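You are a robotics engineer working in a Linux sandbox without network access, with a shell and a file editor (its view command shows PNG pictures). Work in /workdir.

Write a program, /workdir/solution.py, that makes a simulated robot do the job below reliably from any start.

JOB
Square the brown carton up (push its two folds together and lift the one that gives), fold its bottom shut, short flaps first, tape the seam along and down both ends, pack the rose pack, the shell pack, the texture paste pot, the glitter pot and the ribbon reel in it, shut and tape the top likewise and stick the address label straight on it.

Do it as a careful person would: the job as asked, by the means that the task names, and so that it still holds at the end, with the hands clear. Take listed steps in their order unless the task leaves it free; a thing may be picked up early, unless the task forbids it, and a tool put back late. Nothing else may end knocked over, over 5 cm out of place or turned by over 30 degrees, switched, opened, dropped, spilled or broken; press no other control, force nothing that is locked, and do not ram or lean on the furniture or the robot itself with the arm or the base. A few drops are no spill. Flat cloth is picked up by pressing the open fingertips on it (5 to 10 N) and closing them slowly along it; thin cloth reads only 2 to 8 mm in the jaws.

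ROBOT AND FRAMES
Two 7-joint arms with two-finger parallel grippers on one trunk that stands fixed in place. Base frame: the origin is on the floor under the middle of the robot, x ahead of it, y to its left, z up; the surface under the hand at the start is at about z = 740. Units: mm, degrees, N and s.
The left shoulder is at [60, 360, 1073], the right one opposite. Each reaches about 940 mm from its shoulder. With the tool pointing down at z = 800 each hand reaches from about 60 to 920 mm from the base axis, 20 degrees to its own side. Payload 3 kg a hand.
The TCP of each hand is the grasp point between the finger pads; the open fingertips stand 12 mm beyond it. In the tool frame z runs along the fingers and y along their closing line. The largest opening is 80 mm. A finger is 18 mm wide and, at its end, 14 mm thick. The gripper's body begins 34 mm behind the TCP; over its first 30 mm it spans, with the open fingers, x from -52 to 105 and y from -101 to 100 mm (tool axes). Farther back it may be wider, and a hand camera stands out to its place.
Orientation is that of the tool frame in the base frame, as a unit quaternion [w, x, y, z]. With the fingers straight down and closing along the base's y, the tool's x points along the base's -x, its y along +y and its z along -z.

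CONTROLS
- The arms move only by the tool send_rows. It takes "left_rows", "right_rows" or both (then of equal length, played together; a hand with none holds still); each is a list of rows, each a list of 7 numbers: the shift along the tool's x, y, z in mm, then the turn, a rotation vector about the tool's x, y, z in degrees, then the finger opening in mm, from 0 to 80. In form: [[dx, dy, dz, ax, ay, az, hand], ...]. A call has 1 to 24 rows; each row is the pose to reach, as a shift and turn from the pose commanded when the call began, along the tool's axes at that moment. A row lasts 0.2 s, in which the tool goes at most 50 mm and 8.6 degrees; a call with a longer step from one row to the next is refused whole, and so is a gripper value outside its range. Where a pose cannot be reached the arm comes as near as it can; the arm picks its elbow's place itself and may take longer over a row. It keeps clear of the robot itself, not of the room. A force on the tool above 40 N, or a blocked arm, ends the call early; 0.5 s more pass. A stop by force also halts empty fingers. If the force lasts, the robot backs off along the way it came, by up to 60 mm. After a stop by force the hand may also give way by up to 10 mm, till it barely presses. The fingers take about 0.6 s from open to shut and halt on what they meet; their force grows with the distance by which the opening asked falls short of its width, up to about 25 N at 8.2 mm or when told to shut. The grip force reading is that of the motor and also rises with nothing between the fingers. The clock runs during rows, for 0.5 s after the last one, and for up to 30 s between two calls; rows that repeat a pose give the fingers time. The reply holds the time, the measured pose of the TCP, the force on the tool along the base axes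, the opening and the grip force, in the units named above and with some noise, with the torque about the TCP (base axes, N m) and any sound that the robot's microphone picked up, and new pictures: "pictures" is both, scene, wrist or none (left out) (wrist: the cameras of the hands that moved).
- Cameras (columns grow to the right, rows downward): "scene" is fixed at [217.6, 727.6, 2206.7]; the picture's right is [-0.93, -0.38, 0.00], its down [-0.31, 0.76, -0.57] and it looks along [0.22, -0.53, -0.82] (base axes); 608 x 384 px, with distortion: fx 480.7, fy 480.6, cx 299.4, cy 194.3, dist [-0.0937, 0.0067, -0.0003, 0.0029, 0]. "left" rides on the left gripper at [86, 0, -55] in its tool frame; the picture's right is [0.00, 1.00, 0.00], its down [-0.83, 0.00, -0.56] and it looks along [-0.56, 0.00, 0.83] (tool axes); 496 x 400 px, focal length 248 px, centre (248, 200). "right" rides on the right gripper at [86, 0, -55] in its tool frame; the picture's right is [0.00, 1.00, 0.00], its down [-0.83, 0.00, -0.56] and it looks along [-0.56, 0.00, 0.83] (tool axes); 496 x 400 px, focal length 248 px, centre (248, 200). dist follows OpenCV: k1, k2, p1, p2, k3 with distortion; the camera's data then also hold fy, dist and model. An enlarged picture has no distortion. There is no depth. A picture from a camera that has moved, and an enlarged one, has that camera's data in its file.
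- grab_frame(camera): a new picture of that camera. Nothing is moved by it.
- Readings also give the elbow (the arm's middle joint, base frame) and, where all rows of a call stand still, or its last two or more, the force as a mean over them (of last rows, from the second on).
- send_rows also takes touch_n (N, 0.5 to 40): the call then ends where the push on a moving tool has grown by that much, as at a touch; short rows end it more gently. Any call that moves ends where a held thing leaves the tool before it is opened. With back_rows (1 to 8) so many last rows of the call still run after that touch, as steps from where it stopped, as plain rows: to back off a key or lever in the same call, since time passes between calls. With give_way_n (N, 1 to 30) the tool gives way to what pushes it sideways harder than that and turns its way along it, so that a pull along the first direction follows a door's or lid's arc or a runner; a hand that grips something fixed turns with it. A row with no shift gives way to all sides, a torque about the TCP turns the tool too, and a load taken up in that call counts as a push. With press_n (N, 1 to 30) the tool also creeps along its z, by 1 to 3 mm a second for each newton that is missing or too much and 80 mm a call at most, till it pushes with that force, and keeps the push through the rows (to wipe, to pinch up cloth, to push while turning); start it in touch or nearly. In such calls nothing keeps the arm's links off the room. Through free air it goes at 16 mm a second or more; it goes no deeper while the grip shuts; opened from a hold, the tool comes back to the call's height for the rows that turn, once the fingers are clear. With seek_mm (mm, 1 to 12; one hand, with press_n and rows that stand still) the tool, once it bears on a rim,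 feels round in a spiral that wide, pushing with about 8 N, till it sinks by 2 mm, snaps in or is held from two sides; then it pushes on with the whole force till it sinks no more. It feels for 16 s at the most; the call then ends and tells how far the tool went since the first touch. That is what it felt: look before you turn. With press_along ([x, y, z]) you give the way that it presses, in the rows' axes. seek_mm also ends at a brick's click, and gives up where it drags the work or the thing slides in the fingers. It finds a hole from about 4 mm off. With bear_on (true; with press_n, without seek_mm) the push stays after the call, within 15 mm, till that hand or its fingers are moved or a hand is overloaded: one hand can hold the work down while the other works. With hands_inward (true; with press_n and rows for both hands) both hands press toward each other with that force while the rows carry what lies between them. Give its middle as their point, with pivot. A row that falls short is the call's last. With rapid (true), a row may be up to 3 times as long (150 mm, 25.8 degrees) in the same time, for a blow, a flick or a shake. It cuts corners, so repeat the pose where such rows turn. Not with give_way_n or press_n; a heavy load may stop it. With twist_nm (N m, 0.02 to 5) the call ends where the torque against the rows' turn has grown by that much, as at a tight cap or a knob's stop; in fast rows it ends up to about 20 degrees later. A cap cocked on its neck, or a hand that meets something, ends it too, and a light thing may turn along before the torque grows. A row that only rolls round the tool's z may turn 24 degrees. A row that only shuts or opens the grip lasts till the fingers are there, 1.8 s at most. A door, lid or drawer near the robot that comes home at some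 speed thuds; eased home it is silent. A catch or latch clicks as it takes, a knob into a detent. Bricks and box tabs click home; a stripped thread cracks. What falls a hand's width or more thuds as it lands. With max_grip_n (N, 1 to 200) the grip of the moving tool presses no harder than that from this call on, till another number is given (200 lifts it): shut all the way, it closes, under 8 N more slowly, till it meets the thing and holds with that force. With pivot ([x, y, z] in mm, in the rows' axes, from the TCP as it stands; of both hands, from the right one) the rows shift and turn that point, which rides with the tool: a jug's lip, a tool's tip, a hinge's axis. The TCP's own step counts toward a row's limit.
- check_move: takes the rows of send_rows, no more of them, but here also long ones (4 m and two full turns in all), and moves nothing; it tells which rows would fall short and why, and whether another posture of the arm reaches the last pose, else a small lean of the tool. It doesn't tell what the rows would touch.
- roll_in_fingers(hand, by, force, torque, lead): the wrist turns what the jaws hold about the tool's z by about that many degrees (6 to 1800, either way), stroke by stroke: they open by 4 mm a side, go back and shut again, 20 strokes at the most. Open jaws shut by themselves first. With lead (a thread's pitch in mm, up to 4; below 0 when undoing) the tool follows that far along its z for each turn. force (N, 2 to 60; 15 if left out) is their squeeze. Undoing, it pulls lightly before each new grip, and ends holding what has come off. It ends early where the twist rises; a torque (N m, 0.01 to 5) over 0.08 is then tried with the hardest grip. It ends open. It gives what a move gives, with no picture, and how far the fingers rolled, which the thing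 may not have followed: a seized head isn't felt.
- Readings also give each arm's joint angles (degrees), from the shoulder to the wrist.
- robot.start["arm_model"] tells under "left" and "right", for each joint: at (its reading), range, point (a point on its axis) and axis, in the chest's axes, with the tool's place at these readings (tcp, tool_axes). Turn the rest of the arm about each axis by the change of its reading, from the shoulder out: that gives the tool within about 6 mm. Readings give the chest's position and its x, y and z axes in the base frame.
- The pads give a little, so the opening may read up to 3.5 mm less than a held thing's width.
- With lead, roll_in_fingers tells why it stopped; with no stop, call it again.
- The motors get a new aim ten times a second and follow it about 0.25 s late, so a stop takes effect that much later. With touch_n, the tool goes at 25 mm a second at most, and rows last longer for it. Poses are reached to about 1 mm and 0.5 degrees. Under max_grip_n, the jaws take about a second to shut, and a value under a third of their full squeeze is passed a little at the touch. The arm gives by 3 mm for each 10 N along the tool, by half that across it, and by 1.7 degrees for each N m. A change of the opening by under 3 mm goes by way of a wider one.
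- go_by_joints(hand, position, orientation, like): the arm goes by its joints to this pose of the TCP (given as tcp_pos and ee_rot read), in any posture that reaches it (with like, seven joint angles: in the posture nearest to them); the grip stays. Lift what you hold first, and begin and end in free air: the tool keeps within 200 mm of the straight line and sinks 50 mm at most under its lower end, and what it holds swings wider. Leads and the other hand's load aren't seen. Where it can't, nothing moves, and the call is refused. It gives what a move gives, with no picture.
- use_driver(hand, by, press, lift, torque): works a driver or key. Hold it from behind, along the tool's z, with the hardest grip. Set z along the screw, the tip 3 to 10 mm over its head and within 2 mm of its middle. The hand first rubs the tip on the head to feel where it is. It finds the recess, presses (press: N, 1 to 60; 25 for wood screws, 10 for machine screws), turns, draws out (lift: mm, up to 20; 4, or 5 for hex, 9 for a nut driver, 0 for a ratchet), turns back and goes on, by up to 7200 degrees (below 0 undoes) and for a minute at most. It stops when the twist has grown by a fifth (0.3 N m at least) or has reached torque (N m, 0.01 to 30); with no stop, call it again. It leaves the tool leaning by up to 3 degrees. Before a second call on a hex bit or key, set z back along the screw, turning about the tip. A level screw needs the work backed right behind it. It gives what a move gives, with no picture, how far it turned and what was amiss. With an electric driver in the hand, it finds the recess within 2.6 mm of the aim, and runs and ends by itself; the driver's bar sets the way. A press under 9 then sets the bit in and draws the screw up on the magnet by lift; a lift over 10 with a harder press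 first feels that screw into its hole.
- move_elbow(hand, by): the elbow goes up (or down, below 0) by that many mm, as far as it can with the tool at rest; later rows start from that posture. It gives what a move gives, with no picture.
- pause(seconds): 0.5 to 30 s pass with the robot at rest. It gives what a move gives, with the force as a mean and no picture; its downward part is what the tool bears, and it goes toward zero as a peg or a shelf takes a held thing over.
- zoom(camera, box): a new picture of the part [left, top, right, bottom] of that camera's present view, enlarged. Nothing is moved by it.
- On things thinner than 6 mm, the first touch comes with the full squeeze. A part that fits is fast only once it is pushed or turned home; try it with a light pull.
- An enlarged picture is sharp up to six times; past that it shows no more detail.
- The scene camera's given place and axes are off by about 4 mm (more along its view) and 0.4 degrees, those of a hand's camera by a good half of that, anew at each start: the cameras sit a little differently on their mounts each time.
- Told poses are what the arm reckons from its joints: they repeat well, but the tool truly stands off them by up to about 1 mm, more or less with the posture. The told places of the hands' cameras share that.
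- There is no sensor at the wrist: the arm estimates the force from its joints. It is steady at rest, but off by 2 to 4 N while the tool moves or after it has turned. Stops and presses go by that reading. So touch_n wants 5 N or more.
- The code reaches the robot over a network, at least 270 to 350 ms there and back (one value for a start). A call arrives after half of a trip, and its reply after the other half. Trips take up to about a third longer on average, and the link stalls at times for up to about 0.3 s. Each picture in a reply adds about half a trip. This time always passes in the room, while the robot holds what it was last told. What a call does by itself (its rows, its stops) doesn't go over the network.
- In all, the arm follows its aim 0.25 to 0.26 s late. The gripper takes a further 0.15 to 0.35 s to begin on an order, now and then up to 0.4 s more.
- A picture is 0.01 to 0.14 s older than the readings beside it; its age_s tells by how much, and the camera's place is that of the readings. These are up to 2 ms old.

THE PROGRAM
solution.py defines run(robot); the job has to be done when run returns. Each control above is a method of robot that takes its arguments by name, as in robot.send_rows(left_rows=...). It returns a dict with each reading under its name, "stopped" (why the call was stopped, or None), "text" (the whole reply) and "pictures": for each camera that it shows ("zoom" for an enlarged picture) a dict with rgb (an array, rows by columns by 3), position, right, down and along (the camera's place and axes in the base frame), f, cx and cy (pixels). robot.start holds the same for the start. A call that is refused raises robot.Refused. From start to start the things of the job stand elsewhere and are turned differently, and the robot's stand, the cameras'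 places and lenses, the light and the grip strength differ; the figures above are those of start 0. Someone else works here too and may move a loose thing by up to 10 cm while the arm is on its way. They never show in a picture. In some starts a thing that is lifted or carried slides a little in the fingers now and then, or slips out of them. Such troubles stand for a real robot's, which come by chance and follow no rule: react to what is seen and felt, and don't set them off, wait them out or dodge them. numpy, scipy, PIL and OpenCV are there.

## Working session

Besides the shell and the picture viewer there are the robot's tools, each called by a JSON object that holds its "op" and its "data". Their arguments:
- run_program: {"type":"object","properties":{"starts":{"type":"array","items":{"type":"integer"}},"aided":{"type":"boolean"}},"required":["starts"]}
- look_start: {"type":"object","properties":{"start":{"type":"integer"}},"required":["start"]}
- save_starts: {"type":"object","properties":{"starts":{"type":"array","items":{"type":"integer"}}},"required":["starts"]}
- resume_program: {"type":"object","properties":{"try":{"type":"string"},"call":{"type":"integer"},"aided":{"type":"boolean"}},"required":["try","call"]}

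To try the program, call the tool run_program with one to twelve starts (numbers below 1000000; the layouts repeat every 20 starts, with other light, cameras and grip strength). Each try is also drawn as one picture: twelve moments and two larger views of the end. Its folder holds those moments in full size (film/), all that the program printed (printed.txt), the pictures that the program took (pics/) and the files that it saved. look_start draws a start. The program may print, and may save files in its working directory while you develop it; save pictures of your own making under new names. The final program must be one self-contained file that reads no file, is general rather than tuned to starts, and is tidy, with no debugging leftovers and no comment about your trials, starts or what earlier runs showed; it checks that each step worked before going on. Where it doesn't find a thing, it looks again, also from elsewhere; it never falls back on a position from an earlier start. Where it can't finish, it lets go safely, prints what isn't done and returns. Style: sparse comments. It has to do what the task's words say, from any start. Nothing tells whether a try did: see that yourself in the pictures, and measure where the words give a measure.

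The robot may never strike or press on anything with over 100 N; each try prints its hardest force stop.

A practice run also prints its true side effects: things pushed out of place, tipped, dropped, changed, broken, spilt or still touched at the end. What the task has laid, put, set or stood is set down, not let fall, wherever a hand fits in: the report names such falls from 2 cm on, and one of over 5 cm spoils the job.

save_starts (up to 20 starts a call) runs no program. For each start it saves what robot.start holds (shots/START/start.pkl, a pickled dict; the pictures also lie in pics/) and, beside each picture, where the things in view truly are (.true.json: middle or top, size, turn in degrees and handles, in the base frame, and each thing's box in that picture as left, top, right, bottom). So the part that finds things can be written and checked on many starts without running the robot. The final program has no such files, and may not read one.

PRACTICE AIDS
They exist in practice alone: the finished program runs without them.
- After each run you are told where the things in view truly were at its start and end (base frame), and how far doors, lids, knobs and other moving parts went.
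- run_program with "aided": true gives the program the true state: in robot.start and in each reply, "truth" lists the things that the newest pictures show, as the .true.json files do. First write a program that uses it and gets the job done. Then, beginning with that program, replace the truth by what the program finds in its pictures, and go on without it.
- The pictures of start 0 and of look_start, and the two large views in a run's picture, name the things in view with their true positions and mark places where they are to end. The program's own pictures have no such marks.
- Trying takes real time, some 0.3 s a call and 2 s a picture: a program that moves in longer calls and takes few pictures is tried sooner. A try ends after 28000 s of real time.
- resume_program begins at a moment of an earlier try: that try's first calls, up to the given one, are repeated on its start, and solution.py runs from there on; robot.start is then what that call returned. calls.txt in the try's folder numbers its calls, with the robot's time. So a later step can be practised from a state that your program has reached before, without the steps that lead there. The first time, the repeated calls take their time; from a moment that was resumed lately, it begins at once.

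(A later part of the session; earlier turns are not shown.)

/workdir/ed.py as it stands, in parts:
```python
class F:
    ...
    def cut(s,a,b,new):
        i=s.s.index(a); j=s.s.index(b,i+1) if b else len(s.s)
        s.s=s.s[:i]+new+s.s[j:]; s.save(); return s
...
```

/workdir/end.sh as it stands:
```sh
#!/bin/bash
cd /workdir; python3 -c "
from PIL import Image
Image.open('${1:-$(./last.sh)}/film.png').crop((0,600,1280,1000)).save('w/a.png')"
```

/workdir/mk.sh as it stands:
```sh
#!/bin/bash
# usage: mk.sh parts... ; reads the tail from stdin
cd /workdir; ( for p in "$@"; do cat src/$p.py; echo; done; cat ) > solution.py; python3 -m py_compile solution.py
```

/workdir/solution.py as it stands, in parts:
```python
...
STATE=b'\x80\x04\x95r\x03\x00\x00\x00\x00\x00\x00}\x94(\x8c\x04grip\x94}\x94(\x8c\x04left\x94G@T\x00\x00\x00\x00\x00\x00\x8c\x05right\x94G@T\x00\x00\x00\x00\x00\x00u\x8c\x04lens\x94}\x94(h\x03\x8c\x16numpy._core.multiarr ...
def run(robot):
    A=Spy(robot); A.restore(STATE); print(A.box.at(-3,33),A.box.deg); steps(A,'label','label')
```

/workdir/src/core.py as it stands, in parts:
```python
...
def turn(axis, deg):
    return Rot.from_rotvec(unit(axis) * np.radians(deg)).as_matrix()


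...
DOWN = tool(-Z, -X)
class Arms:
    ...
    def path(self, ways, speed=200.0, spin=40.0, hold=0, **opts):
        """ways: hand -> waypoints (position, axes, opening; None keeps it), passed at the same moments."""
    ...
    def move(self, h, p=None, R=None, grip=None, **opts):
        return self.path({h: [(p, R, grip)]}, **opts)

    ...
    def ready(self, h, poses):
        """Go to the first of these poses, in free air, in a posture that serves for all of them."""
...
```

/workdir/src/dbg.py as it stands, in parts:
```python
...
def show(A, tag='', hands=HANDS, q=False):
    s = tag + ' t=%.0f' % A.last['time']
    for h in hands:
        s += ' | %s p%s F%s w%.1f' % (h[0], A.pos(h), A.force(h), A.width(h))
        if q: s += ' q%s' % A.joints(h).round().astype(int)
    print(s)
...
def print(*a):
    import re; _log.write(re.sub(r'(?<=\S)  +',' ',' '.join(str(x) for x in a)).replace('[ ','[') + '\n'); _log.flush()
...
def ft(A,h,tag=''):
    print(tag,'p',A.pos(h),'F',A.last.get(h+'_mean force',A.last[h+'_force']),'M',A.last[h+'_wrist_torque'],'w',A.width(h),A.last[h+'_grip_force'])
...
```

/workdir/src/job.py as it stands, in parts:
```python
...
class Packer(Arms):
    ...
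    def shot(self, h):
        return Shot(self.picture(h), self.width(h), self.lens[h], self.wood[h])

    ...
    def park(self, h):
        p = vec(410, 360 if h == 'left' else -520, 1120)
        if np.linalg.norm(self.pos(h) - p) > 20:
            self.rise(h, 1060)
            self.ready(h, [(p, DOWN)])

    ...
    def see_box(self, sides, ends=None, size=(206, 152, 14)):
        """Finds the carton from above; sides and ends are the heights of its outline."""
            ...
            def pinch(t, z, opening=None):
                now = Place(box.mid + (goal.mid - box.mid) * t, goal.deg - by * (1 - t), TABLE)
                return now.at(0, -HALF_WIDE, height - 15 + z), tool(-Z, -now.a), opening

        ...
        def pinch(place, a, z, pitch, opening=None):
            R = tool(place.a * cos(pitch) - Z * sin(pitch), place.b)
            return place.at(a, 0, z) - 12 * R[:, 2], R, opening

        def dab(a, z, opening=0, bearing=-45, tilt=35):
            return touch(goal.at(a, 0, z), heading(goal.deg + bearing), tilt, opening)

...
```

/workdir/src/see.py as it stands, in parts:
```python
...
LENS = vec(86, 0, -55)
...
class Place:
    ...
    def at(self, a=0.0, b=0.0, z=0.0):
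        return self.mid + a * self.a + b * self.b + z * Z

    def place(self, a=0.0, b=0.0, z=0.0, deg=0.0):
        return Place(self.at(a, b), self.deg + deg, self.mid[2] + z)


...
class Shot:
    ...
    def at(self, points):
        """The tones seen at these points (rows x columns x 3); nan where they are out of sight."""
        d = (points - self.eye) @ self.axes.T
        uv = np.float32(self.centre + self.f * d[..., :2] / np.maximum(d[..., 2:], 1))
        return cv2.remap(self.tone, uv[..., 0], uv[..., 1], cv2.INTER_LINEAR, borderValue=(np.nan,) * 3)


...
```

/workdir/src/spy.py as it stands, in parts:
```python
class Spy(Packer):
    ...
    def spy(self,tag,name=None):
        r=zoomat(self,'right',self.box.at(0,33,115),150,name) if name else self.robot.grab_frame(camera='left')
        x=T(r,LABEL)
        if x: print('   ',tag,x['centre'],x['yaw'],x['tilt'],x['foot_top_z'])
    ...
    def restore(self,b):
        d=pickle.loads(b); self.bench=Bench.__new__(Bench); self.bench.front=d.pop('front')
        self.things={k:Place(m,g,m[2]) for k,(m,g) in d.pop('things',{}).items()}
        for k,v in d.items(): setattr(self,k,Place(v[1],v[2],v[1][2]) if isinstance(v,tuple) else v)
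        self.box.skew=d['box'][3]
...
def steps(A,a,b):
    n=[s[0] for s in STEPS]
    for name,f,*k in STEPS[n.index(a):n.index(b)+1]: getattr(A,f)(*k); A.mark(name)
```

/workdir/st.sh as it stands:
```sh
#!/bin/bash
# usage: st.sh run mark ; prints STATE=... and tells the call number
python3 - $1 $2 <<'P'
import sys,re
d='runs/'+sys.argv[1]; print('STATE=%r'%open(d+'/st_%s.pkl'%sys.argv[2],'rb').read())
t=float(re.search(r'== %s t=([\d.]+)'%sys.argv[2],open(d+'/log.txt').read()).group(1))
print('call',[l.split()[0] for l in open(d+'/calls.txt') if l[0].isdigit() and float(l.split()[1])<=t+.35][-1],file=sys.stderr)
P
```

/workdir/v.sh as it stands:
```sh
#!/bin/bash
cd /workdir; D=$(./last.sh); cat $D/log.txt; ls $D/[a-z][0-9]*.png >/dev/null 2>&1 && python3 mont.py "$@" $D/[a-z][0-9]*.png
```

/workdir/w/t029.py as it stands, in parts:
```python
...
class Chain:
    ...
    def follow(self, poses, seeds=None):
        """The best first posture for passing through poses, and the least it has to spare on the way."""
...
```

```bash
cd /workdir; cat src/dbg.py src/spy.py ed.py offv.py off.py mont.py last.sh; ls runs | tail -20; ls w | head -80
```

```text
from PIL import Image
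import pickle
np.set_printoptions(precision=1, suppress=True, linewidth=200)
def show(A, tag='', hands=HANDS, q=False):
    s = tag + ' t=%.0f' % A.last['time']
    for h in hands:
        s += ' | %s p%s F%s w%.1f' % (h[0], A.pos(h), A.force(h), A.width(h))
        if q: s += ' q%s' % A.joints(h).round().astype(int)
    print(s)
def truth(rep, pat=''):
    t = rep.get('truth')
    if isinstance(t, dict): t = t.get('things', t)
    for x in (t or []):
        if isinstance(x, dict) and pat in x['name']:
            print('   ', {k: v for k, v in x.items() if k not in ('box', 'moves', 'shut_open')})
import sys
_log = open('log.txt', 'w')
def print(*a):
    import re; _log.write(re.sub(r'(?<=\S)  +',' ',' '.join(str(x) for x in a)).replace('[ ','[') + '\n'); _log.flush()
def campose(eye, target, up):
    along=unit(target-eye); right=unit(np.cross(along,up)); down=np.cross(along,right)
    C=np.column_stack([right,down,along]); Ct=np.column_stack([[0,1,0],[-0.827,0,-0.562],[-0.562,0,0.827]])
    R=Rot.from_matrix(C@Ct.T).as_matrix()
    return eye-R@vec(86,0,-55),R
def dproj(pic,P):
    d=np.asarray(P,float)-np.array(pic['position'])
    z=d@np.array(pic['along'])
    return np.array([pic['cx']+pic['f']*(d@np.array(pic['right']))/z, pic['cy']+pic['f']*(d@np.array(pic['down']))/z]),z
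def keep(pic,name):
    Image.fromarray(np.asarray(pic['rgb'])).save(name+'.png'); pickle.dump(pic,open(name+'.pkl','wb'))
def zoomat(A,cam,P,size,name):
    if cam=='scene': pic=A.scene0; W,H=608,384
    else:
        p,R=A.pose(cam); W,H=496,400
        pic=dict(position=p+R@vec(86,0,-55),right=R@Y,down=R@vec(-0.827,0,-0.562),along=R@vec(-0.562,0,0.827),f=248,cx=248,cy=200)
    (u,v),z=dproj(pic,P); hh=min(size/2*pic['f']/z,H/2); hw=hh*W/H
    u=np.clip(u,hw,W-hw); v=np.clip(v,hh,H-hh)
    r=A.robot.zoom(camera=cam,box=[int(u-hw),int(v-hh),int(u+hw),int(v+hh)])
    keep(r['pictures']['zoom'],name); return r
def snap(A,cam,name):
    r=A.robot.grab_frame(camera=cam); keep(r['pictures'][cam],name)
    if cam=='scene': A.scene0=r['pictures'][cam]
    return r
_std=('time','stops so far','left_tcp','left_ee','left_force','left_mean','left_wrist','left_grip','left_joint','left_elbow','right_tcp','right_ee','right_force','right_mean','right_wrist','right_grip','right_joint','right_elbow','chest','left joints allow','right joints allow')
def note(rep):
    for l in rep['text'].split('\n'):
        if l and not l.startswith(_std) and 'by as much as was asked' not in l and l.replace(', rip','')!='heard: rip': print('   note:',l.replace('the force on the tool changed by as much as was asked','touch').replace("; the commanded pose now lies on the row's line, as far along as the tool got",'')[:300])
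def angles(rep):
    t=rep.get('truth') or []
    s=' '.join('%s=%.0f'%(''.join(w[0] if w!='back' else 'k' for w in x['name'].split()[2:]),x['now']) for x in sorted(t,key=lambda x:x['name'][::-1]) if 'now' in x)
    for x in t:
        if x['name'] in('brown carton','brown carton inside'): s+=' | %s %s y%s t%s'%(x['name'][6:],x.get('centre',x.get('top')),x['yaw'],x.get('tilt'))
    print('   ',s)
def T(rep,name):
    for x in rep.get('truth') or []:
        if x['name']==name or x['name']=='brown carton '+name: return x
def wall(rep):
    for n in ('left wall','right wall'):
        if T(rep,n): return T(rep,n)['now']
    if T(rep,'back wall'): return 180-T(rep,'back wall')['now']
def ft(A,h,tag=''):
    print(tag,'p',A.pos(h),'F',A.last.get(h+'_mean force',A.last[h+'_force']),'M',A.last[h+'_wrist_torque'],'w',A.width(h),A.last[h+'_grip_force'])
def gun(rep):
    g=T(rep,'teal tape gun')
    if g: print('    gun',g['centre'],g['handles'],g['yaw'],g['tilt'])
def first_reply(robot):
    return robot.start if 'arm_model' in robot.start else ARM0
def carton_truth(rep):
    """centre, axes (a: left->right, b: front->back, c: to bottom), theta"""
    th=np.radians(wall(rep)); d=vec(np.cos(th),np.sin(th),0); n=vec(np.sin(th),-np.cos(th),0)
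    FL,FR=vec(-100,0,0)-70*d,vec(100,0,0)-70*d; RB,BL=FR+140*d,FL+140*d
    mid={'front':(FL+FR)/2-Y*1.75,'back':(RB+BL)/2+Y*1.75,'right':(FR+RB)/2+n*1.75,'left':(FL+BL)/2-n*1.75}
    piv={'right':FR,'back':RB,'left':BL}; M=[];W=[]
    for k in mid:
        x=T(rep,k+' wall' if k!='front' else 'brown carton')
        if x:
            M.append(mid[k]);W.append(x['centre'])
            if k in piv: M.append(piv[k]);W.append(x['pivot'])
        for e,s in (('bottom',1),('top',-1)):
            x=T(rep,'%s %s flap'%(k,e))
            if x: M.append(mid[k]+Z*s*(50.7 if k in('front','back') else 46.7));W.append(x['pivot'])
    M=np.array(M);W=np.array(W,float)
    R=Rot.align_vectors(W-W.mean(0),M-M.mean(0))[0].as_matrix()
    return W.mean(0)-R@M.mean(0),R,np.degrees(th)
def state(A,name=None,size=350,cams=()):
    r=zoomat(A,'scene',A.focus,size,name) if name else A.robot.grab_frame(camera='scene')
    r=dict(r); r['truth']=list(r['truth'])
    for cam in cams:
        have={x['name'] for x in r['truth']}
        r['truth']+=[x for x in A.robot.grab_frame(camera=cam)['truth'] if x['name'] not in have]
    s=' '.join('%s=%.0f'%(''.join(w[0] if w!='back' else 'k' for w in x['name'].split()[2:-1]),x['now']) for x in sorted(r['truth'],key=lambda x:x['name'][::-1]) if 'flap' in x['name'] and abs(x['now'])>1.5)
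    if wall(r) is None: print('    unseen',s); return None
    c,R,th=carton_truth(r)
    print('    carton',c,'az %.1f'%np.degrees(np.arctan2(R[1,0],R[0,0])),'bottom dir',(R[:,2]*100).round(),'th %.0f'%th,s)
    A.focus=c; A.rep=r
    return c,R,th
def begin(robot,focus,grip=None):
    A=Arms(robot); A.focus=vec(*focus)
    if 'scene' in robot.start.get('pictures',{}): A.scene0=robot.start['pictures']['scene']
    else: A.scene0=robot.grab_frame(camera='scene')['pictures']['scene']
    if grip: A.grip.update(grip)
    return A
ARM0={'arm_model': {'left': {'at': [15.12, -3.96, 6.65, 133.88, 0.49, 50.02, 21.48], 'range': [[-164.0, 164.0], [-99.0, 99.0], [-164.0, 164.0], [6.0, 174.0], [-164.0, 164.0], [-33.0, 179.0], [-209.0, 119.0]], 'point': [[60.0, 360.0, 0.0], [60.0, 360.0, 0.0], [38.9, 365.7, 315.2], [115.4, 335.1, 320.9], [438.5, 207.8, 137.6], [438.5, 207.8, 137.6], [520.6, 175.7, 30.7]], 'axis': [[0.0, 0.0, -1.0], [0.2609, 0.9654, 0.0], [0.0666, -0.018, -0.9976], [0.3706, 0.9287, 0.008], [-0.7139, 0.2794, 0.642], [0.3655, 0.9308, 0.0014], [-0.0012, -0.0011, 1.0]], 'slides': [False, False, False, False, False, False, False], 'tcp': [520.7, 175.8, -69.3], 'tool_axes': [[-1.0, -0.0007, -0.0012], [-0.0007, 1.0, 0.0011], [0.0012, 0.0011, -1.0]]}, 'right': {'at': [-0.96, -22.02, 0.01, 143.01, 0.01, 59.07, -0.92], 'range': [[-164.0, 164.0], [-99.0, 99.0], [-164.0, 164.0], [6.0, 174.0], [-164.0, 164.0], [-33.0, 179.0], [-209.0, 119.0]], 'point': [[60.0, -360.0, 0.0], [60.0, -360.0, 0.0], [-58.5, -358.0, 292.9], [18.0, -359.3, 323.9], [389.6, -365.5, 196.9], [389.6, -365.5, 196.9], [477.5, -366.9, 89.8]], 'axis': [[0.0, 0.0, 1.0], [0.0167, 0.9999, 0.0], [-0.3749, 0.0063, 0.927], [0.0166, 0.9999, 0.0], [0.8572, -0.0143, -0.5148], [0.0167, 0.9999, 0.0001], [-0.0009, 0.0002, -1.0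]], 'slides': [False, False, False, False, False, False, False], 'tcp': [477.4, -366.9, -10.2], 'tool_axes': [[-1.0, 0.0007, 0.0009], [0.0007, 1.0, 0.0002], [-0.0009, 0.0002, -1.0]]}}, 'chest axes': [[1.0, 0.0, 0.0], [0.0, 1.0, 0.0], [0.0, 0.0, 1.0]], 'chest position': [0.0, -0.1, 1073.0]}
def frame(A,**k):
    c,R,th=state(A,**k)
    a=unit(R[:,0]*vec(1,1,0)); return c,a,np.cross(Z,a)
def gunpose(c,a,s,z,g,side=0):
    b=np.cross(Z,a); g=np.radians(g)
    u=-Z*np.cos(g)-a*np.sin(g); v=a*np.cos(g)-Z*np.sin(g)
    return c+a*s+Z*z+b*side-179.5*u+32.5*v,tool(b,-u),0
def peek(A,tag=''):
    r=A.robot.grab_frame(camera='scene')
    if not r.get('truth'): return
    r=dict(r); r['truth']=list(r['truth'])
    if wall(r) is None: r=A.robot.grab_frame(camera='right')
    tell(r,tag)
def tell(r,tag='',box=None):
    if not r.get('truth') or wall(r) is None: return
    s=' '.join('%s=%.0f'%(''.join(w[0] if w!='back' else 'k' for w in x['name'].split()[2:-1]),x['now']) for x in sorted(r['truth'],key=lambda x:x['name'][::-1]) if 'flap' in x['name'] and abs(x['now'])>1.5)
    c,R,th=carton_truth(r); az=np.degrees(np.arctan2(R[1,0],R[0,0]))
    print('    ',tag,'true',c.round(),'az %.0f'%az,'up %.2f'%R[2,2],'th %.0f'%th,s.replace('kb=90 lb=90 rb=90 fb=90','B'),'' if box is None else 'ERR %s %.1f skew %.1f'%((box.mid-c)[:2],wrap(box.deg-az,180),box.skew))

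class Spy(Packer):
    count=0
    def picture(self,h):
        self.rep=self.robot.grab_frame(camera=h); p=self.rep['pictures'][h]; self.count+=1
        pickle.dump(dict(p,truth=self.rep.get('truth'),lens=self.lens[h],wood=self.wood[h],opening=self.width(h),near=getattr(self,'box',None) and self.box.__dict__),open('p%02d.pkl'%self.count,'wb'))
        return p
    def see_flat(self):
        r=super().see_flat(); tell(self.rep,'p%d flat'%self.count,r); return r
    def see_box(self,*a,**k):
        r=super().see_box(*a,**k); tell(self.rep,'p%d'%self.count,r); return r
    def spy(self,tag,name=None):
        r=zoomat(self,'right',self.box.at(0,33,115),150,name) if name else self.robot.grab_frame(camera='left')
        x=T(r,LABEL)
        if x: print('   ',tag,x['centre'],x['yaw'],x['tilt'],x['foot_top_z'])
    def mark(self,name):
        print('==',name,'t=%.1f'%self.last['time'])
        d={k:(('P',v.mid.tolist(),float(v.deg),float(v.skew)) if isinstance(v,Place) else v) for k,v in self.__dict__.items() if k in ('lens','wood','box','gun','gun_home','packed','station','grip')}
        d['things']={k:(v.mid.tolist(),float(v.deg)) for k,v in self.things.items()}
        d['front']=self.bench.front
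        pickle.dump(d,open('st_%s.pkl'%name,'wb'))
    def restore(self,b):
        d=pickle.loads(b); self.bench=Bench.__new__(Bench); self.bench.front=d.pop('front')
        self.things={k:Place(m,g,m[2]) for k,(m,g) in d.pop('things',{}).items()}
        for k,v in d.items(): setattr(self,k,Place(v[1],v[2],v[1][2]) if isinstance(v,tuple) else v)
        self.box.skew=d['box'][3]
STEPS=[('slide','slide_flat'),('square','square'),('stand','stand_up'),('fold1','fold',ON_FLAPS),('tape1','tape',ON_FLAPS),('flip','turn_over'),('spread','spread'),('pack','pack'),('lift','raise_flaps'),('fold2','fold',ON_BOTTOM),('tape2','tape',ON_BOTTOM),('label','label')]
def steps(A,a,b):
    n=[s[0] for s in STEPS]
    for name,f,*k in STEPS[n.index(a):n.index(b)+1]: getattr(A,f)(*k); A.mark(name)
class F:
    def __init__(s,n): s.n='/workdir/src/%s.py'%n; s.s=open(s.n).read()
    def rep(s,a,b):
        assert s.s.count(a)>=1,a
        s.s=s.s.replace(a,b); s.save(); return s
    def cut(s,a,b,new):
        i=s.s.index(a); j=s.s.index(b,i+1) if b else len(s.s)
        s.s=s.s[:i]+new+s.s[j:]; s.save(); return s
    def add(s,new): s.s+=new; s.save(); return s
    def save(s): open(s.n,'w').write(s.s)
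from tools import *
from lay import layout
import time
for f in ('core','kin','see'): exec(open('src/%s.py'%f).read())
np.set_printoptions(precision=1,suppress=True,linewidth=200)
def offs(s):
    st=pickle.load(open('shots/%d/start.pkl'%s,'rb'))
    return [lens_offset([st['pictures'][h],load('sv/%s_%d.pkl'%(k,s))]) for h,k in zip(HANDS,('a0','a1'))]
def shots(s,w=1):
    o=offs(s); return [Shot(load('sv/%s_%d.pkl'%(k,s)),80,w*(o[i] if o[i] is not None else 0*X)) for k,i in (('a0',0),('a1',1),('b0',0))]
def u8(a,lo,hi): return np.uint8(np.clip((np.nan_to_num(a)-lo)/(hi-lo),0,1)*255)
def sheet(ims,c,name='w/a.png'):
    ims=list(ims); ims+=[ims[0]*0]*(-len(ims)%c)
    Image.fromarray(np.vstack([np.hstack(ims[i:i+c]) for i in range(0,len(ims),c)])).save(name)
import pickle,time
exec(open('src/core.py').read()); exec(open('src/kin.py').read())
np.set_printoptions(precision=0,suppress=True,linewidth=200)
S=pickle.load(open('shots/5/start.pkl','rb'))
K={h:Chain(S,h) for h in HANDS}
import sys,glob
from PIL import Image, ImageDraw
out='w/a.png'; cols=3; sc=1.0
fs=[]
for a in sys.argv[1:]:
    if a.startswith('-c'): cols=int(a[2:])
    elif a.startswith('-s'): sc=float(a[2:])
    elif a.startswith('-o'): out=a[2:]
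    else: fs.append(a)
ims=[Image.open(f).convert('RGB') for f in fs]
ims=[i.resize((int(i.width*sc),int(i.height*sc)),Image.LANCZOS) for i in ims]
w=max(i.width for i in ims);h=max(i.height for i in ims)
cols=min(cols,len(ims))
M=Image.new('RGB',(w*cols,h*((len(ims)+cols-1)//cols)))
d=ImageDraw.Draw(M)
for i,im in enumerate(ims):
    M.paste(im,((i%cols)*w,(i//cols)*h)); d.text(((i%cols)*w+3,(i//cols)*h+3),fs[i].split('/')[-1][:-4],fill=(255,0,0))
M.save(out); print(M.size)
#!/bin/bash
ls -d /workdir/runs/* | sort | tail -1
029_start5
030_start5
031_start5
032_start5
033_start14
034_start14
035_start0
036_start0
037_start0
038_start0
039_start0
040_start0
041_start0
042_start0
043_start0
044_start0
045_start0
046_start0
047_start0
048_start0
a.png
b.png
benches.pkl
m_left0.png
m_left1.png
m_right0.png
m_right1.png
m_scene0.png
m_scene1.png
stations.pkl
t.py
t020.py
t029.py
tail.py
tv.py
view.py
```

```bash
cd /workdir; python3 - <<'E'
from ed import F
F('job').cut("        for a in (30, 5):", None, """        self.path({'right': [dab(28, 12), dab(28, -3)]}, speed=40, hold=2); show(self)
        self.spy('pressed', 'z6')
        self.move('left', *pinch(goal, -21, 16, 50, 10), hold=3); show(self)
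        self.move('left', *pinch(goal, -55, 28, 50), speed=20); show(self); self.spy('off', 'z7')
        self.path({'left': [pinch(goal, -70, 60, 50), pinch(goal.place(0, 260), -70, 150, 50)]})
        self.park('left')
        for a, opening in ((0, 0), (-20, 0), (-36, 0), (-15, 30), (15, 30), (36, 0)):
            self.path({'right': [(self.aim['right'][0] + 18 * Z,), dab(a, 15, opening, -90, 10), dab(a, -3, opening, -90, 10)]}, speed=50, hold=2); ft(self, 'right', 'dab')
        self.spy('dabbed', 'z8')
        self.see_box(105, size=(201, 145, 2)); self.spy('end', 'z9')
""")
E
(./st.sh 044_start0 lab0; cat <<'E'
def run(robot):
    A=Spy(robot); A.restore(STATE)
    steps(A,'label','label')
    for a,lean in ((-230,-10),(200,62)):
        R=turn(Z,A.box.deg)@turn(Y,lean)@DOWN
        p=A.box.at(a,0,300)-R@LENS
        print(A.chain['right'].follow([(p,R)])[1])
        A.ready('right',[(p,R)]); A.shot('right')
E
) | ./mk.sh core kin see dbg job spy; cat runs/048_start0/log.txt | tail -30; cat start0/pics/000_scene.true.json 2>/dev/null | head -5; ls shots/0 shots/0/pics
```

```text
    shut [759.0, 55.0, 824.0] -91.0 0 [815.0, 833.0]
    over [559.0, -232.0, 889.0] -77.0 55 [853.0, 926.0]
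lay p [534.9 -238.6 912.1] F [-1.5, -0.1, 2.2] M [0.07, 0.17, 0.22] w 0.4 25.2
    lay [561.0, -232.0, 880.0] -77.0 52 [845.0, 915.0]
lay p [525.8 -240.8 903.2] F [-0.7, -1.8, 1.6] M [0.12, 0.14, 0.3] w 0.4 24.5
    lay [556.0, -233.0, 876.0] -77.0 42 [845.0, 906.0]
lay p [516.7 -242.1 887.8] F [-0.4, -1.6, 2.5] M [0.17, 0.14, 0.39] w 0.4 24.7
    lay [551.0, -233.0, 868.0] -77.0 29 [845.0, 891.0]
lay p [511.2 -244. 874. ] F [-0.5, 0.4, 1.0] M [0.05, 0.17, 0.19] w 0.4 24.7
    lay [547.0, -235.0, 861.0] -77.0 17 [845.0, 877.0]
lay p [509.3 -243.7 865.7] F [-0.6, 0.3, 1.5] M [-0.01, 0.03, 0.21] w 0.4 24.9
    lay [546.0, -234.0, 857.0] -77.0 0 [845.0, 868.0]
 t=908 | l p[508.8 -243.6 865.8] F[-2.7 0.2 0.9] w0.4 | r p[569.9 -230.4 860.6] F[-6.7 -1.4 10. ] w0.0
 t=912 | l p[499.6 -247.7 865.9] F[-18.7 -2.4 2.5] w0.4 | r p[550.6 -236.7 860.8] F[12.8 1. 2.6] w0.0
    pressed [537.0, -239.0, 857.0] -78.0 1 [845.0, 869.0]
 t=914 | l p[502.4 -247.7 869.2] F[-20.2 -0.8 1. ] w10.3 | r p[551.8 -237. 861.2] F[15. 1.2 2.8] w0.0
 t=917 | l p[479. -251.6 881.2] F[-1.2 0.4 2.1] w10.3 | r p[548.7 -236.9 860.6] F[2. -1.2 5.5] w0.0
    off [532.0, -240.0, 846.0] -78.0 3 [845.0, 847.0]
   note: left hand out of reach, approached as far as the arm can: row 4 (row 4: the arm would meet the other arm; short by 4.0 mm and 0.0 degrees)
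   note: left hand out of reach, approached as far as the arm can: row 1 (row 1: the arm would meet the other arm; short by 46.0 mm and 6.0 degrees)
   note: right hand out of reach, approached as far as the arm can: row 3 (row 3: the arm would meet the other arm; short by 4.0 mm and 7.0 degrees)
dab p [545.1 -236.5 873.4] F [-1.8, -1.8, -3.3] M [0.49, -0.11, 0.02] w 0.0 17.8
   note: right hand out of reach, approached as far as the arm can: row 3 (row 3: the arm would meet the other arm; short by 6.0 mm and 7.0 degrees)
dab p [544.9 -236.3 891.3] F [-2.9, -0.9, -3.8] M [0.52, -0.23, 0.1] w 0.0 17.6
   note: right hand out of reach, approached as far as the arm can: row 3 (row 3: the arm would meet the other arm; short by 5.0 mm and 6.0 degrees)
dab p [544.5 -236.5 908.6] F [-1.5, -0.7, -3.3] M [0.47, -0.15, 0.03] w 30.0 0.0
   note: right hand out of reach, approached as far as the arm can: row 3 (row 3: the arm would meet the other arm; short by 4.0 mm and 4.0 degrees)
dab p [544.8 -235.8 923.6] F [-1.1, -1.3, -3.2] M [0.49, -0.13, 0.1] w 30.0 0.1
    dabbed [530.0, -240.0, 845.0] -78.0 0 [845.0, 845.0]
   note: stopped in row 10 (right hand): the force on the tool passed its limit at 42 N (the readings are from after the stop) (hand on the other arm); the commanded pose is now the measured one
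shots/0:
pics
start.pkl

shots/0/pics:
000_left.json
000_left.png
000_left.true.json
000_right.json
000_right.png
000_right.true.json
000_scene.json
000_scene.png
000_scene.true.jsoncall 392
```

{"op": "resume_program", "data": {"try": "044_start0", "call": 392, "aided": true}}

```text
start 0: the program crashed; ended at 925 s after 32 calls; force stops 1, the hardest at 40 N; side effects: ck label is still touched; shell pack was let fall 2 cm into its place; picture: runs/049_start0/film.png
truly, at the start (base frame, mm): brown carton middle [626.0, -282.0, 742.0], turned -112.0 degrees; rose pack middle [578.0, 126.0, 761.0], turned -101.0 degrees; brown carton inside top [585.0, -265.0, 813.0], turned -112.0 degrees; shell pack middle [556.0, 9.0, 759.0], turned -101.0 degrees; texture paste pot middle [670.0, 129.0, 766.0], turned -101.0 degrees; glitter pot middle [655.0, 51.0, 765.0], turned -101.0 degrees; ribbon reel middle [640.0, -28.0, 759.0], turned -101.0 degrees; address label middle [756.0, 55.0, 815.0], turned -91.0 degrees; order board middle [611.0, 59.0, 743.0], turned -101.0 degrees; brown carton back bottom flap middle [494.0, -379.0, 751.0], turned to 0.0 degrees (shut 90.0, open 0.0); brown carton back wall middle [574.0, -412.0, 751.0], turned to 178.0 degrees (shut 90.0, open 0.0); brown carton front bottom flap middle [546.0, -250.0, 742.0], turned to 0.0 degrees (shut 90.0, open 0.0); brown carton left bottom flap middle [561.0, -223.0, 748.0], turned to 0.0 degrees (shut 90.0, open 0.0); brown carton back top flap middle [654.0, -444.0, 751.0], turned to 0.0 degrees (shut 90.0, open 0.0); brown carton left wall middle [637.0, -254.0, 748.0], turned to 2.0 degrees (shut 90.0, open 0.0); label feeder middle [794.0, 54.0, 777.0], turned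 -91.0 degrees
truly, at the end (base frame, mm): address label middle [540.0, -236.0, 845.0], turned -78.0 degrees; brown carton back top flap middle [541.0, -233.0, 843.0], turned to 90.0 degrees (shut 90.0, open 0.0); brown carton back wall middle [533.0, -199.0, 792.0], turned to 92.3 degrees (shut 90.0, open 0.0); brown carton front top flap middle [563.0, -303.0, 843.0], turned to 89.9 degrees (shut 90.0, open 0.0); brown carton left top flap middle [616.0, -254.0, 839.0], turned to 89.7 degrees (shut 90.0, open 0.0); order board middle [611.0, 59.0, 743.0], turned -101.0 degrees; label feeder middle [794.0, 54.0, 777.0], turned -91.0 degrees; carton leaflet middle [939.0, -261.0, 873.0], turned -95.0 degrees
truly, parts that move: brown carton back bottom flap turns from 90 (shut) to 0 (open) degrees: 0 at the start, 0 to 0 on the way, 0 at the end; brown carton back wall turns from 90 (shut) to 0 (open) degrees: 178 at the start, 92.3 to 178 on the way, 92.3 at the end; brown carton front bottom flap turns from 90 (shut) to 0 (open) degrees: 0 at the start, 0 to 0 on the way, 0 at the end; brown carton left bottom flap turns from 90 (shut) to 0 (open) degrees: 0 at the start, 0 to 0 on the way, 0 at the end; brown carton back top flap turns from 90 (shut) to 0 (open) degrees: 0 at the start, 0 to 90 on the way, 90 at the end; brown carton left wall turns from 90 (shut) to 0 (open) degrees: 2 at the start, 2 to 87.7 on the way, 87.7 at the end; brown carton right top flap turns from 90 (shut) to 0 (open) degrees: 89.7 at the start, 89.7 to 89.7 on the way, 89.7 at the end; brown carton left top flap turns from 90 (shut) to 0 (open) degrees: 89.7 at the start, 89.7 to 89.7 on the way, 89.7 at the end
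Traceback (most recent call last):
  File "solution.py", line 1175, in run
    steps(A,'label','label')
    ~~~~~^^^^^^^^^^^^^^^^^^^
  File "solution.py", line 1170, in steps
    for name,f,*k in STEPS[n.index(a):n.index(b)+1]: getattr(A,f)(*k); A.mark(name)
                                                     ~~~~~~~~~~~~^^^^
  File "solution.py", line 1137, in label
    self.path({'right': [(self.aim['right'][0] + 18 * Z,), dab(a, 15, opening, -90, 10), dab(a, -3, opening, -90, 10)]}, speed=50, hold=2); ft(self, 'right', 'dab')
    ~~~~~~~~~^^^^^^^^^^^^^^^^^^^^^^^^^^^^^^^^^^^^^^^^^^^^^^^^^^^^^^^^^^^^^^^^^^^^^^^^^^^^^^^^^^^^^^^^^^^^^^^^^^^^^^^^^^^^^^^^^^^^^^^^^^^^^
  File "solution.py", line 110, in path
    return self.play(tracks, **opts)
           ~~~~~~~~~^^^^^^^^^^^^^^^^
  File "solution.py", line 84, in play
    if why and 'limit' in why: raise Stuck(why)
                               ^^^^^^^^^^^^^^^^
<run_path>.Stuck: stopped in row 12 (right hand): the force on the tool passed its limit at 40 N (the readings are from after the stop); the commanded pose is now the measured one
```

```bash
cd /workdir; ./v.sh -c4 -s0.55 | tail -22; cat runs/049_start0/calls.txt | tail -8 | cut -c1-200
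```

```text
shut p [718.6 53.7 830.6] F [0.48, -0.46, 1.86] M [0.07, -0.14, -0.06] w 0.4 25.4
    shut [759.0, 55.0, 824.0] -91.0 0 [815.0, 833.0]
    over [558.0, -231.0, 890.0] -77.0 55 [854.0, 927.0]
lay p [534.6 -237.6 912.9] F [-1.3, -0.9, 2.3] M [0.1, 0.06, 0.24] w 0.4 24.9
    lay [560.0, -231.0, 880.0] -77.0 52 [845.0, 916.0]
lay p [525. -240.1 903.9] F [0.8, -0.8, 2.3] M [0.1, 0.21, 0.36] w 0.4 24.5
    lay [555.0, -232.0, 876.0] -77.0 43 [845.0, 907.0]
lay p [516. -241.7 888.9] F [-1.1, -0.9, 2.5] M [-0.01, 0.09, 0.22] w 0.4 24.7
    lay [550.0, -233.0, 868.0] -77.0 30 [845.0, 892.0]
lay p [510.6 -243.4 874.7] F [-0.3, 0.6, 1.4] M [0.03, 0.17, 0.3] w 0.4 24.7
    lay [547.0, -234.0, 861.0] -77.0 14 [845.0, 878.0]
lay p [508.9 -243.9 866.6] F [0.0, 0.7, 1.5] M [-0.04, 0.24, 0.36] w 0.4 25.1
    lay [545.0, -235.0, 857.0] -77.0 2 [845.0, 869.0]
 t=909 | l p[508.7 -243.8 866.1] F[-1.7 -0.2 0.5] w0.4 | r p[567.8 -230.7 860.5] F[-5.7 -1.8 10. ] w0.0
    pressed [545.0, -235.0, 857.0] -78.0 0 [845.0, 869.0]
 t=911 | l p[511.7 -242.8 870.2] F[-1.1 -0.8 1.3] w10.3 | r p[568.5 -230.6 860.4] F[-2.6 -1.3 8.9] w0.0
 t=914 | l p[478.7 -250.7 882.4] F[0.3 -0.9 2.5] w10.3 | r p[568.5 -230.6 860.4] F[-2.8 -1. 7.9] w0.0
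    off [540.0, -236.0, 845.0] -78.0 0 [845.0, 846.0]
   note: stopped in row 12 (right hand): the force on the tool passed its limit at 40 N (the readings are from after the stop); the commanded pose is now the measured one
(1088, 440)
417 909.1 s zoom
418 911.1 s send_rows
419 913.9 s send_rows
420 914.2 s zoom
421 917.2 s send_rows
422 918.4 s send_rows
423 921.6 s send_rows
424 924.8 s send_rows
```

View /workdir/w/a.png

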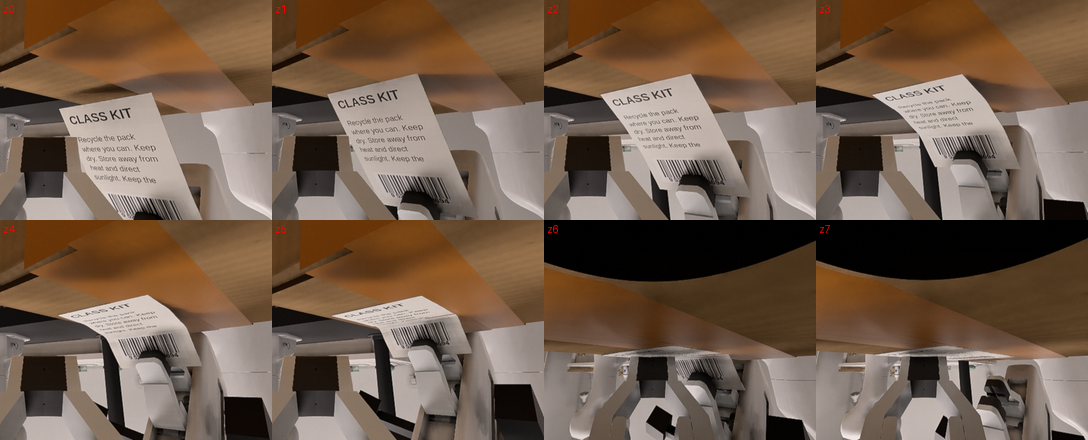

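```bash
cd /workdir; ./end.sh; grep -h "floor" runs/03[0-9]*/log.txt | head; tail -c 1500 runs/049_start0/printed.txt | head -20; ls runs/049_start0 runs/049_start0/film
```

```text
   floor 0.6642252664606076 fold 159.24587513043596 745.3853196125727
   floor 0.36422526646065306 fold 156.6940756664099 747.8853196125727
   floor 0.4642252664605621 fold 156.593956647614 748.3853196125727
Traceback (most recent call last):
  File "solution.py", line 1175, in run
    steps(A,'label','label')
    ~~~~~^^^^^^^^^^^^^^^^^^^
  File "solution.py", line 1170, in steps
    for name,f,*k in STEPS[n.index(a):n.index(b)+1]: getattr(A,f)(*k); A.mark(name)
                                                     ~~~~~~~~~~~~^^^^
  File "solution.py", line 1137, in label
    self.path({'right': [(self.aim['right'][0] + 18 * Z,), dab(a, 15, opening, -90, 10), dab(a, -3, opening, -90, 10)]}, speed=50, hold=2); ft(self, 'right', 'dab')
    ~~~~~~~~~^^^^^^^^^^^^^^^^^^^^^^^^^^^^^^^^^^^^^^^^^^^^^^^^^^^^^^^^^^^^^^^^^^^^^^^^^^^^^^^^^^^^^^^^^^^^^^^^^^^^^^^^^^^^^^^^^^^^^^^^^^^^^
  File "solution.py", line 110, in path
    return self.play(tracks, **opts)
           ~~~~~~~~~^^^^^^^^^^^^^^^^
  File "solution.py", line 84, in play
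    if why and 'limit' in why: raise Stuck(why)
                               ^^^^^^^^^^^^^^^^
runs/049_start0:
calls.txt
film
film.png
log.txt
p01.pkl
pics
printed.txt
solution.py
z0.pkl
z0.png
z1.pkl
z1.png
z2.pkl
z2.png
z3.pkl
z3.png
z4.pkl
z4.png
z5.pkl
z5.png
z6.pkl
z6.png
z7.pkl
z7.png

runs/049_start0/film:
00_865s.png
01_865s.png
02_865s.png
03_911s.png
04_911s.png
05_911s.png
06_911s.png
07_911s.png
08_911s.png
09_925s.png
10_925s.png
11_925s.png
```

View /workdir/w/a.png

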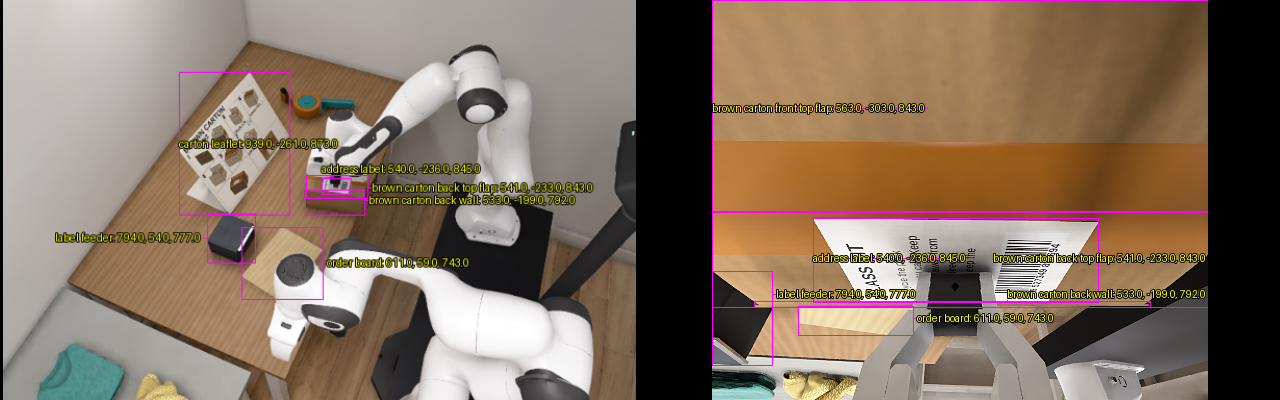

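```bash
cd /workdir; cat runs/*/log.txt runs/*/printed.txt 2>/dev/null | grep -h "note:" | sed -E 's/[0-9]+(\.[0-9]+)?/N/g' | cut -c1-260 | sort | uniq -c | sort -rn | head -40; grep -l "left the\|slip" runs/*/log.txt runs/*/printed.txt
```

```text
     39    note: stops so far: N, the hardest at N N
     16    note: heard: rip
     15    note: stopped in row N (right hand): the force on the tool passed its limit at N N (the readings are from after the stop); the commanded pose is now the measured one
     10    note: stopped in row N (right hand): touch
      7    note: heard: snap
      6    note: stopped in row N (left hand): the force on the tool passed its limit at N N (the readings are from after the stop); the commanded pose is now the measured one
      6    note: left hand out of reach, approached as far as the arm can: row N (row N: joint N at its end (N is at the shoulder); short by N mm and N degrees)
      4    note: stopped in row N (left hand): touch
      4    note: right hand out of reach, approached as far as the arm can: row N (row N: the arm would meet the other arm; short by N mm and N degrees)
      4    note: left hand out of reach, approached as far as the arm can: row N (row N: the arm would meet the other arm; short by N mm and N degrees)
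      2    note: the right upper arm leant on something, up to N N
      2    note: stopped in row N (right hand): the held thing left the tool; the commanded pose is now the measured one
      2    note: stopped in row N (right hand): the force on the tool changed by as much as was asked; the commanded pose now lies on the row's line, as far along as the tool got
      2    note: left hand out of reach, approached as far as the arm can: row N (row N: the arm is stretched; short by N mm and N degrees)
      2    note: heard: snap, rip
      1    note: stopped in row N (right hand): the force on the tool passed its limit at N N (the readings are from after the stop) (hand on the other arm); the commanded pose is now the measured one
      1    note: stopped in row N (left hand): the force on the tool changed by as much as was asked; the commanded pose now lies on the row's line, as far along as the tool got
      1    note: right hand out of reach, approached as far as the arm can: row N (row N: the arm is stretched; short by N mm and N degrees)
      1    note: heard: rip, snap, rip
      1    note: heard: rip, rip, rip
      1    note: heard: rip, rip
runs/010_start5/log.txt
runs/020_start5/log.txt
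```

```bash
cd /workdir; cat runs/036_start0/log.txt | cut -c1-170 | head -120; ls -la --time-style=full-iso runs/036_start0 | head -8; ls -la --time-style=full-iso runs/036_start0/film.png
```

```text
   floor 0.4642252664605621 fold 156.593956647614 748.3853196125727
0 t=54 | r p[529. -483.1 770.5] F[0. -25.5 1. ] w75.0
      true [528. -348. 747.] az -90 up -0.00 th 3 
4 t=56 | r p[528.8 -481.8 780.4] F[1.3 -25.3 3.1] w75.0
      true [528. -348. 752.] az -90 up -0.00 th 7 
12 t=58 | r p[529.3 -479.2 798.8] F[0.6 -19.2 2.7] w73.8
      true [529. -346. 762.] az -90 up 0.00 th 15 
25 t=61 | r p[528.8 -476.4 828.4] F[0.1 -10. 2.1] w64.6
      true [528. -345. 778.] az -89 up -0.00 th 29 
45 t=64 | r p[527.6 -457.3 865.1] F[0.5 -4.3 0.7] w51.1
      true [526. -333. 798.] az -89 up 0.00 th 49 
62 t=66 | r p[527.3 -429.8 888.4] F[1.1 -2.7 0.2] w40.6
      true [526. -318. 811.] az -89 up -0.00 th 66 
77 t=69 | r p[526.3 -397.3 901.3] F[0.9 -5.4 0.1] w41.1
      true [526. -302. 814.] az -89 up -0.00 th 78 
141 t=86 | r p[527.4 -262. 860.3] F[-0.4 -10.2 28.6] w40.9
      true [525. -229. 793.] az -89 up -0.00 th 135 
     box score 1.10 edges 0.98 1.53 size 202 243
     p1 true [525. -281. 814.] az -89 up -0.00 th 87 ERR [0.5 -4.5] -0.4 skew 0.5
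== square t=100.4
clamp t=114 | l p[506.8 -161.5 835.8] F[4.8 11.1 4.4] w49.9 | r p[507.9 -398.8 836. ] F[5. -7.5 2.1] w50.2
turned t=120 | l p[563.9 -165.2 889.2] F[6.4 10.3 0.9] w49.9 | r p[564.2 -402.6 890.6] F[2. -10.4 4.2] w49.9
      true [541. -283. 873.] az -90 up 1.00 th 89 
     box score 1.38 edges 1.74 1.39 size 207 146
     p2 true [540. -283. 861.] az -89 up 1.00 th 89 ERR [-0.5 -1.9] -0.1 skew -1.0
     box score 1.19 edges 1.54 1.65 size 205 146
     p3 true [563. -263. 861.] az 12 up 1.00 th 83 ERR [-1. -1.5] 0.0 skew -7.5
== stand t=151.0
edge p [670.5 -276.8 990.9] F [-3.7, -1.1, 7.4] M [0.35, -0.59, 0.03] w 0.0 17.7
     box score 1.11 edges 1.51 1.23 size 207 148
     p4 true [564. -256. 861.] az 9 up 1.00 th 87 rb=58 ERR [-1.1 -0.6] 0.3 skew -2.5
edge p [462.6 -308.7 990.8] F [-3.7, -0.6, 7.2] M [0.33, -0.67, 0.01] w 0.0 19.1
     box score 1.12 edges 1.55 1.22 size 206 148
     p5 true [562. -256. 861.] az 9 up 1.00 th 87 lb=58 rb=58 ERR [-1. -0.8] 0.5 skew -3.0
pin p [554.3 -222. 914. ] F [1.0, -0.1, 4.3] M [-0.02, 0.23, 0.11] w 80.0 0.1
      true [567. -255. 861.] az 9 up 1.00 th 87 lb=101 rb=98 
push p [567.7 -290.5 935.9] F [-0.3, 3.1, 4.4] M [0.38, -0.41, -0.25] w 0.0 16.9
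      true [567. -255. 861.] az 9 up 1.00 th 87 lb=101 rb=98 fb=80 
held p [488.4 -268.5 927.5] F [2.0, 2.2, 11.2] M [-0.23, 0.11, -0.25] w 59.2 0.1
     box score 0.90 edges 1.01 0.79 size 201 144
     p6 true [565. -257. 861.] az 10 up 1.00 th 88 B ft=2 ERR [-0.7 -1.3] 0.3 skew -2.5
== fold1 t=225.8
    roll [130 0 0] [4.1 -3.4 -2. ] 0
    roll [123 0 0] [3.4 -2.9 -1.6] 0
    roll [111. 0. 0.] [7.2 -2. -1.5] 0
    roll [111. 48. 0.] [6.5 -1.2 -2.8] 0
    roll [96 78 30] [3.8 -1.8 -3.9] 0
    roll [96. 65.2 30. ] [0.5 0.3 3.2] 0
    roll [55. 64.9 30. ] [0.9 1.1 5.3] 0
    roll [5. 65.3 35. ] [0.2 1.4 3.6] 0
    roll [-45. 65.2 40. ] [0.8 0.7 1.2] 0
    roll [-98. 64.3 45. ] [1.6 1. 1.9] 0
    roll [-108.5 59.1 55. ] [-4. 0.3 0.6] 0
    roll [-121. 45.6 58. ] [1.3 2.1 -3.6] 0
    roll [-111. 45.6 58. ] [-3.4 0.7 -4.6] 0
    roll [-110.3 35.6 58. ] [-3. 0.6 -5.1] 0
    roll [-109.5 25.6 58. ] [-3.2 0.9 -4.3] 0
    roll [-108.7 15.6 58. ] [-3.9 1.4 -4.1] 0
    roll [-108.2 5.6 58. ] [-2.6 0.6 -4.9] 0
    roll [-107.1 -4.4 58. ] [-4.3 0.5 -3.9] 0
    roll [-109. -4.4 48. ] [-1.3 0.1 -3.6] 0
   note: heard: snap
    roll [-109. -4.4 43. ] [-1.5 0.8 -4.7] 0
    roll [-145 130 30] [0.2 0.9 -4.1] 0
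== tape1 t=324.1
     box score 0.95 edges 1.03 0.82 size 202 144
     p8 true [568. -256. 861.] az 11 up 1.00 th 88 B ERR [-0.9 -1.4] 0.3 skew -2.5
clamp t=340 | l p[537.6 -172.7 859.1] F[2.3 11.1 4. ] w49.9 | r p[571.9 -347.4 859.1] F[5.8 -7.6 0.4] w49.9
turned t=348 | l p[556.2 -175.1 865.9] F[6.9 9.9 -1.8] w49.9 | r p[555.3 -352.2 866.9] F[1.5 -10.3 4.6] w49.9
      true [558. -264. 852.] az -37 up 0.00 th 88 B 
     box score 0.94 edges 1.19 0.95 size 168 142
     p9 true [558. -263. 844.] az 91 up -0.00 th 88 kb=90 lb=90 fb=90 ERR [-34.4 -5.2] 89.5 skew -0.0
clamp t=373 | l p[535.1 -179.2 842. ] F[2.9 11.8 3. ] w49.9 | r p[535. -357.1 843.1] F[5.9 -8.1 1.3] w50.5
turned t=381 | l p[538. -178.6 824.2] F[3.6 12.1 0.4] w50.4 | r p[574.5 -352. 824.5] F[6.6 -10.4 1.4] w50.2
      true [557. -264. 800.] az -169 up -1.00 th 88 kb=90 lb=90 fb=90 
     box score 1.29 edges 1.55 1.57 size 206 145
     p10 true [557. -264. 793.] az -169 up -1.00 th 88 lb=90 ERR [-0.6 -1.5] 0.4 skew 2.0
== flip t=393.0
total 7608
drwxr-xr-x  4 agent agent    4096 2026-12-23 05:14:24.652429412 +0000 .
drwxr-xr-x 68 agent agent    4096 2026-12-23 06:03:39.372296719 +0000 ..
-rw-r--r--  1 agent agent    3836 1970-01-01 00:00:00.000000000 +0000 calls.txt
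drwxr-xr-x  2 agent agent    4096 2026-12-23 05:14:24.624429413 +0000 film
-rw-r--r--  1 agent agent 1662412 1970-01-01 00:00:00.000000000 +0000 film.png
-rw-r--r--  1 agent agent    4507 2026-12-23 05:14:10.208430060 +0000 log.txt
-rw-r--r--  1 agent agent  598809 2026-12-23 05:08:07.601409811 +0000 p01.pkl
-rw-r--r-- 1 agent agent 1662412 1970-01-01 00:00:00.000000000 +0000 runs/036_start0/film.png
```

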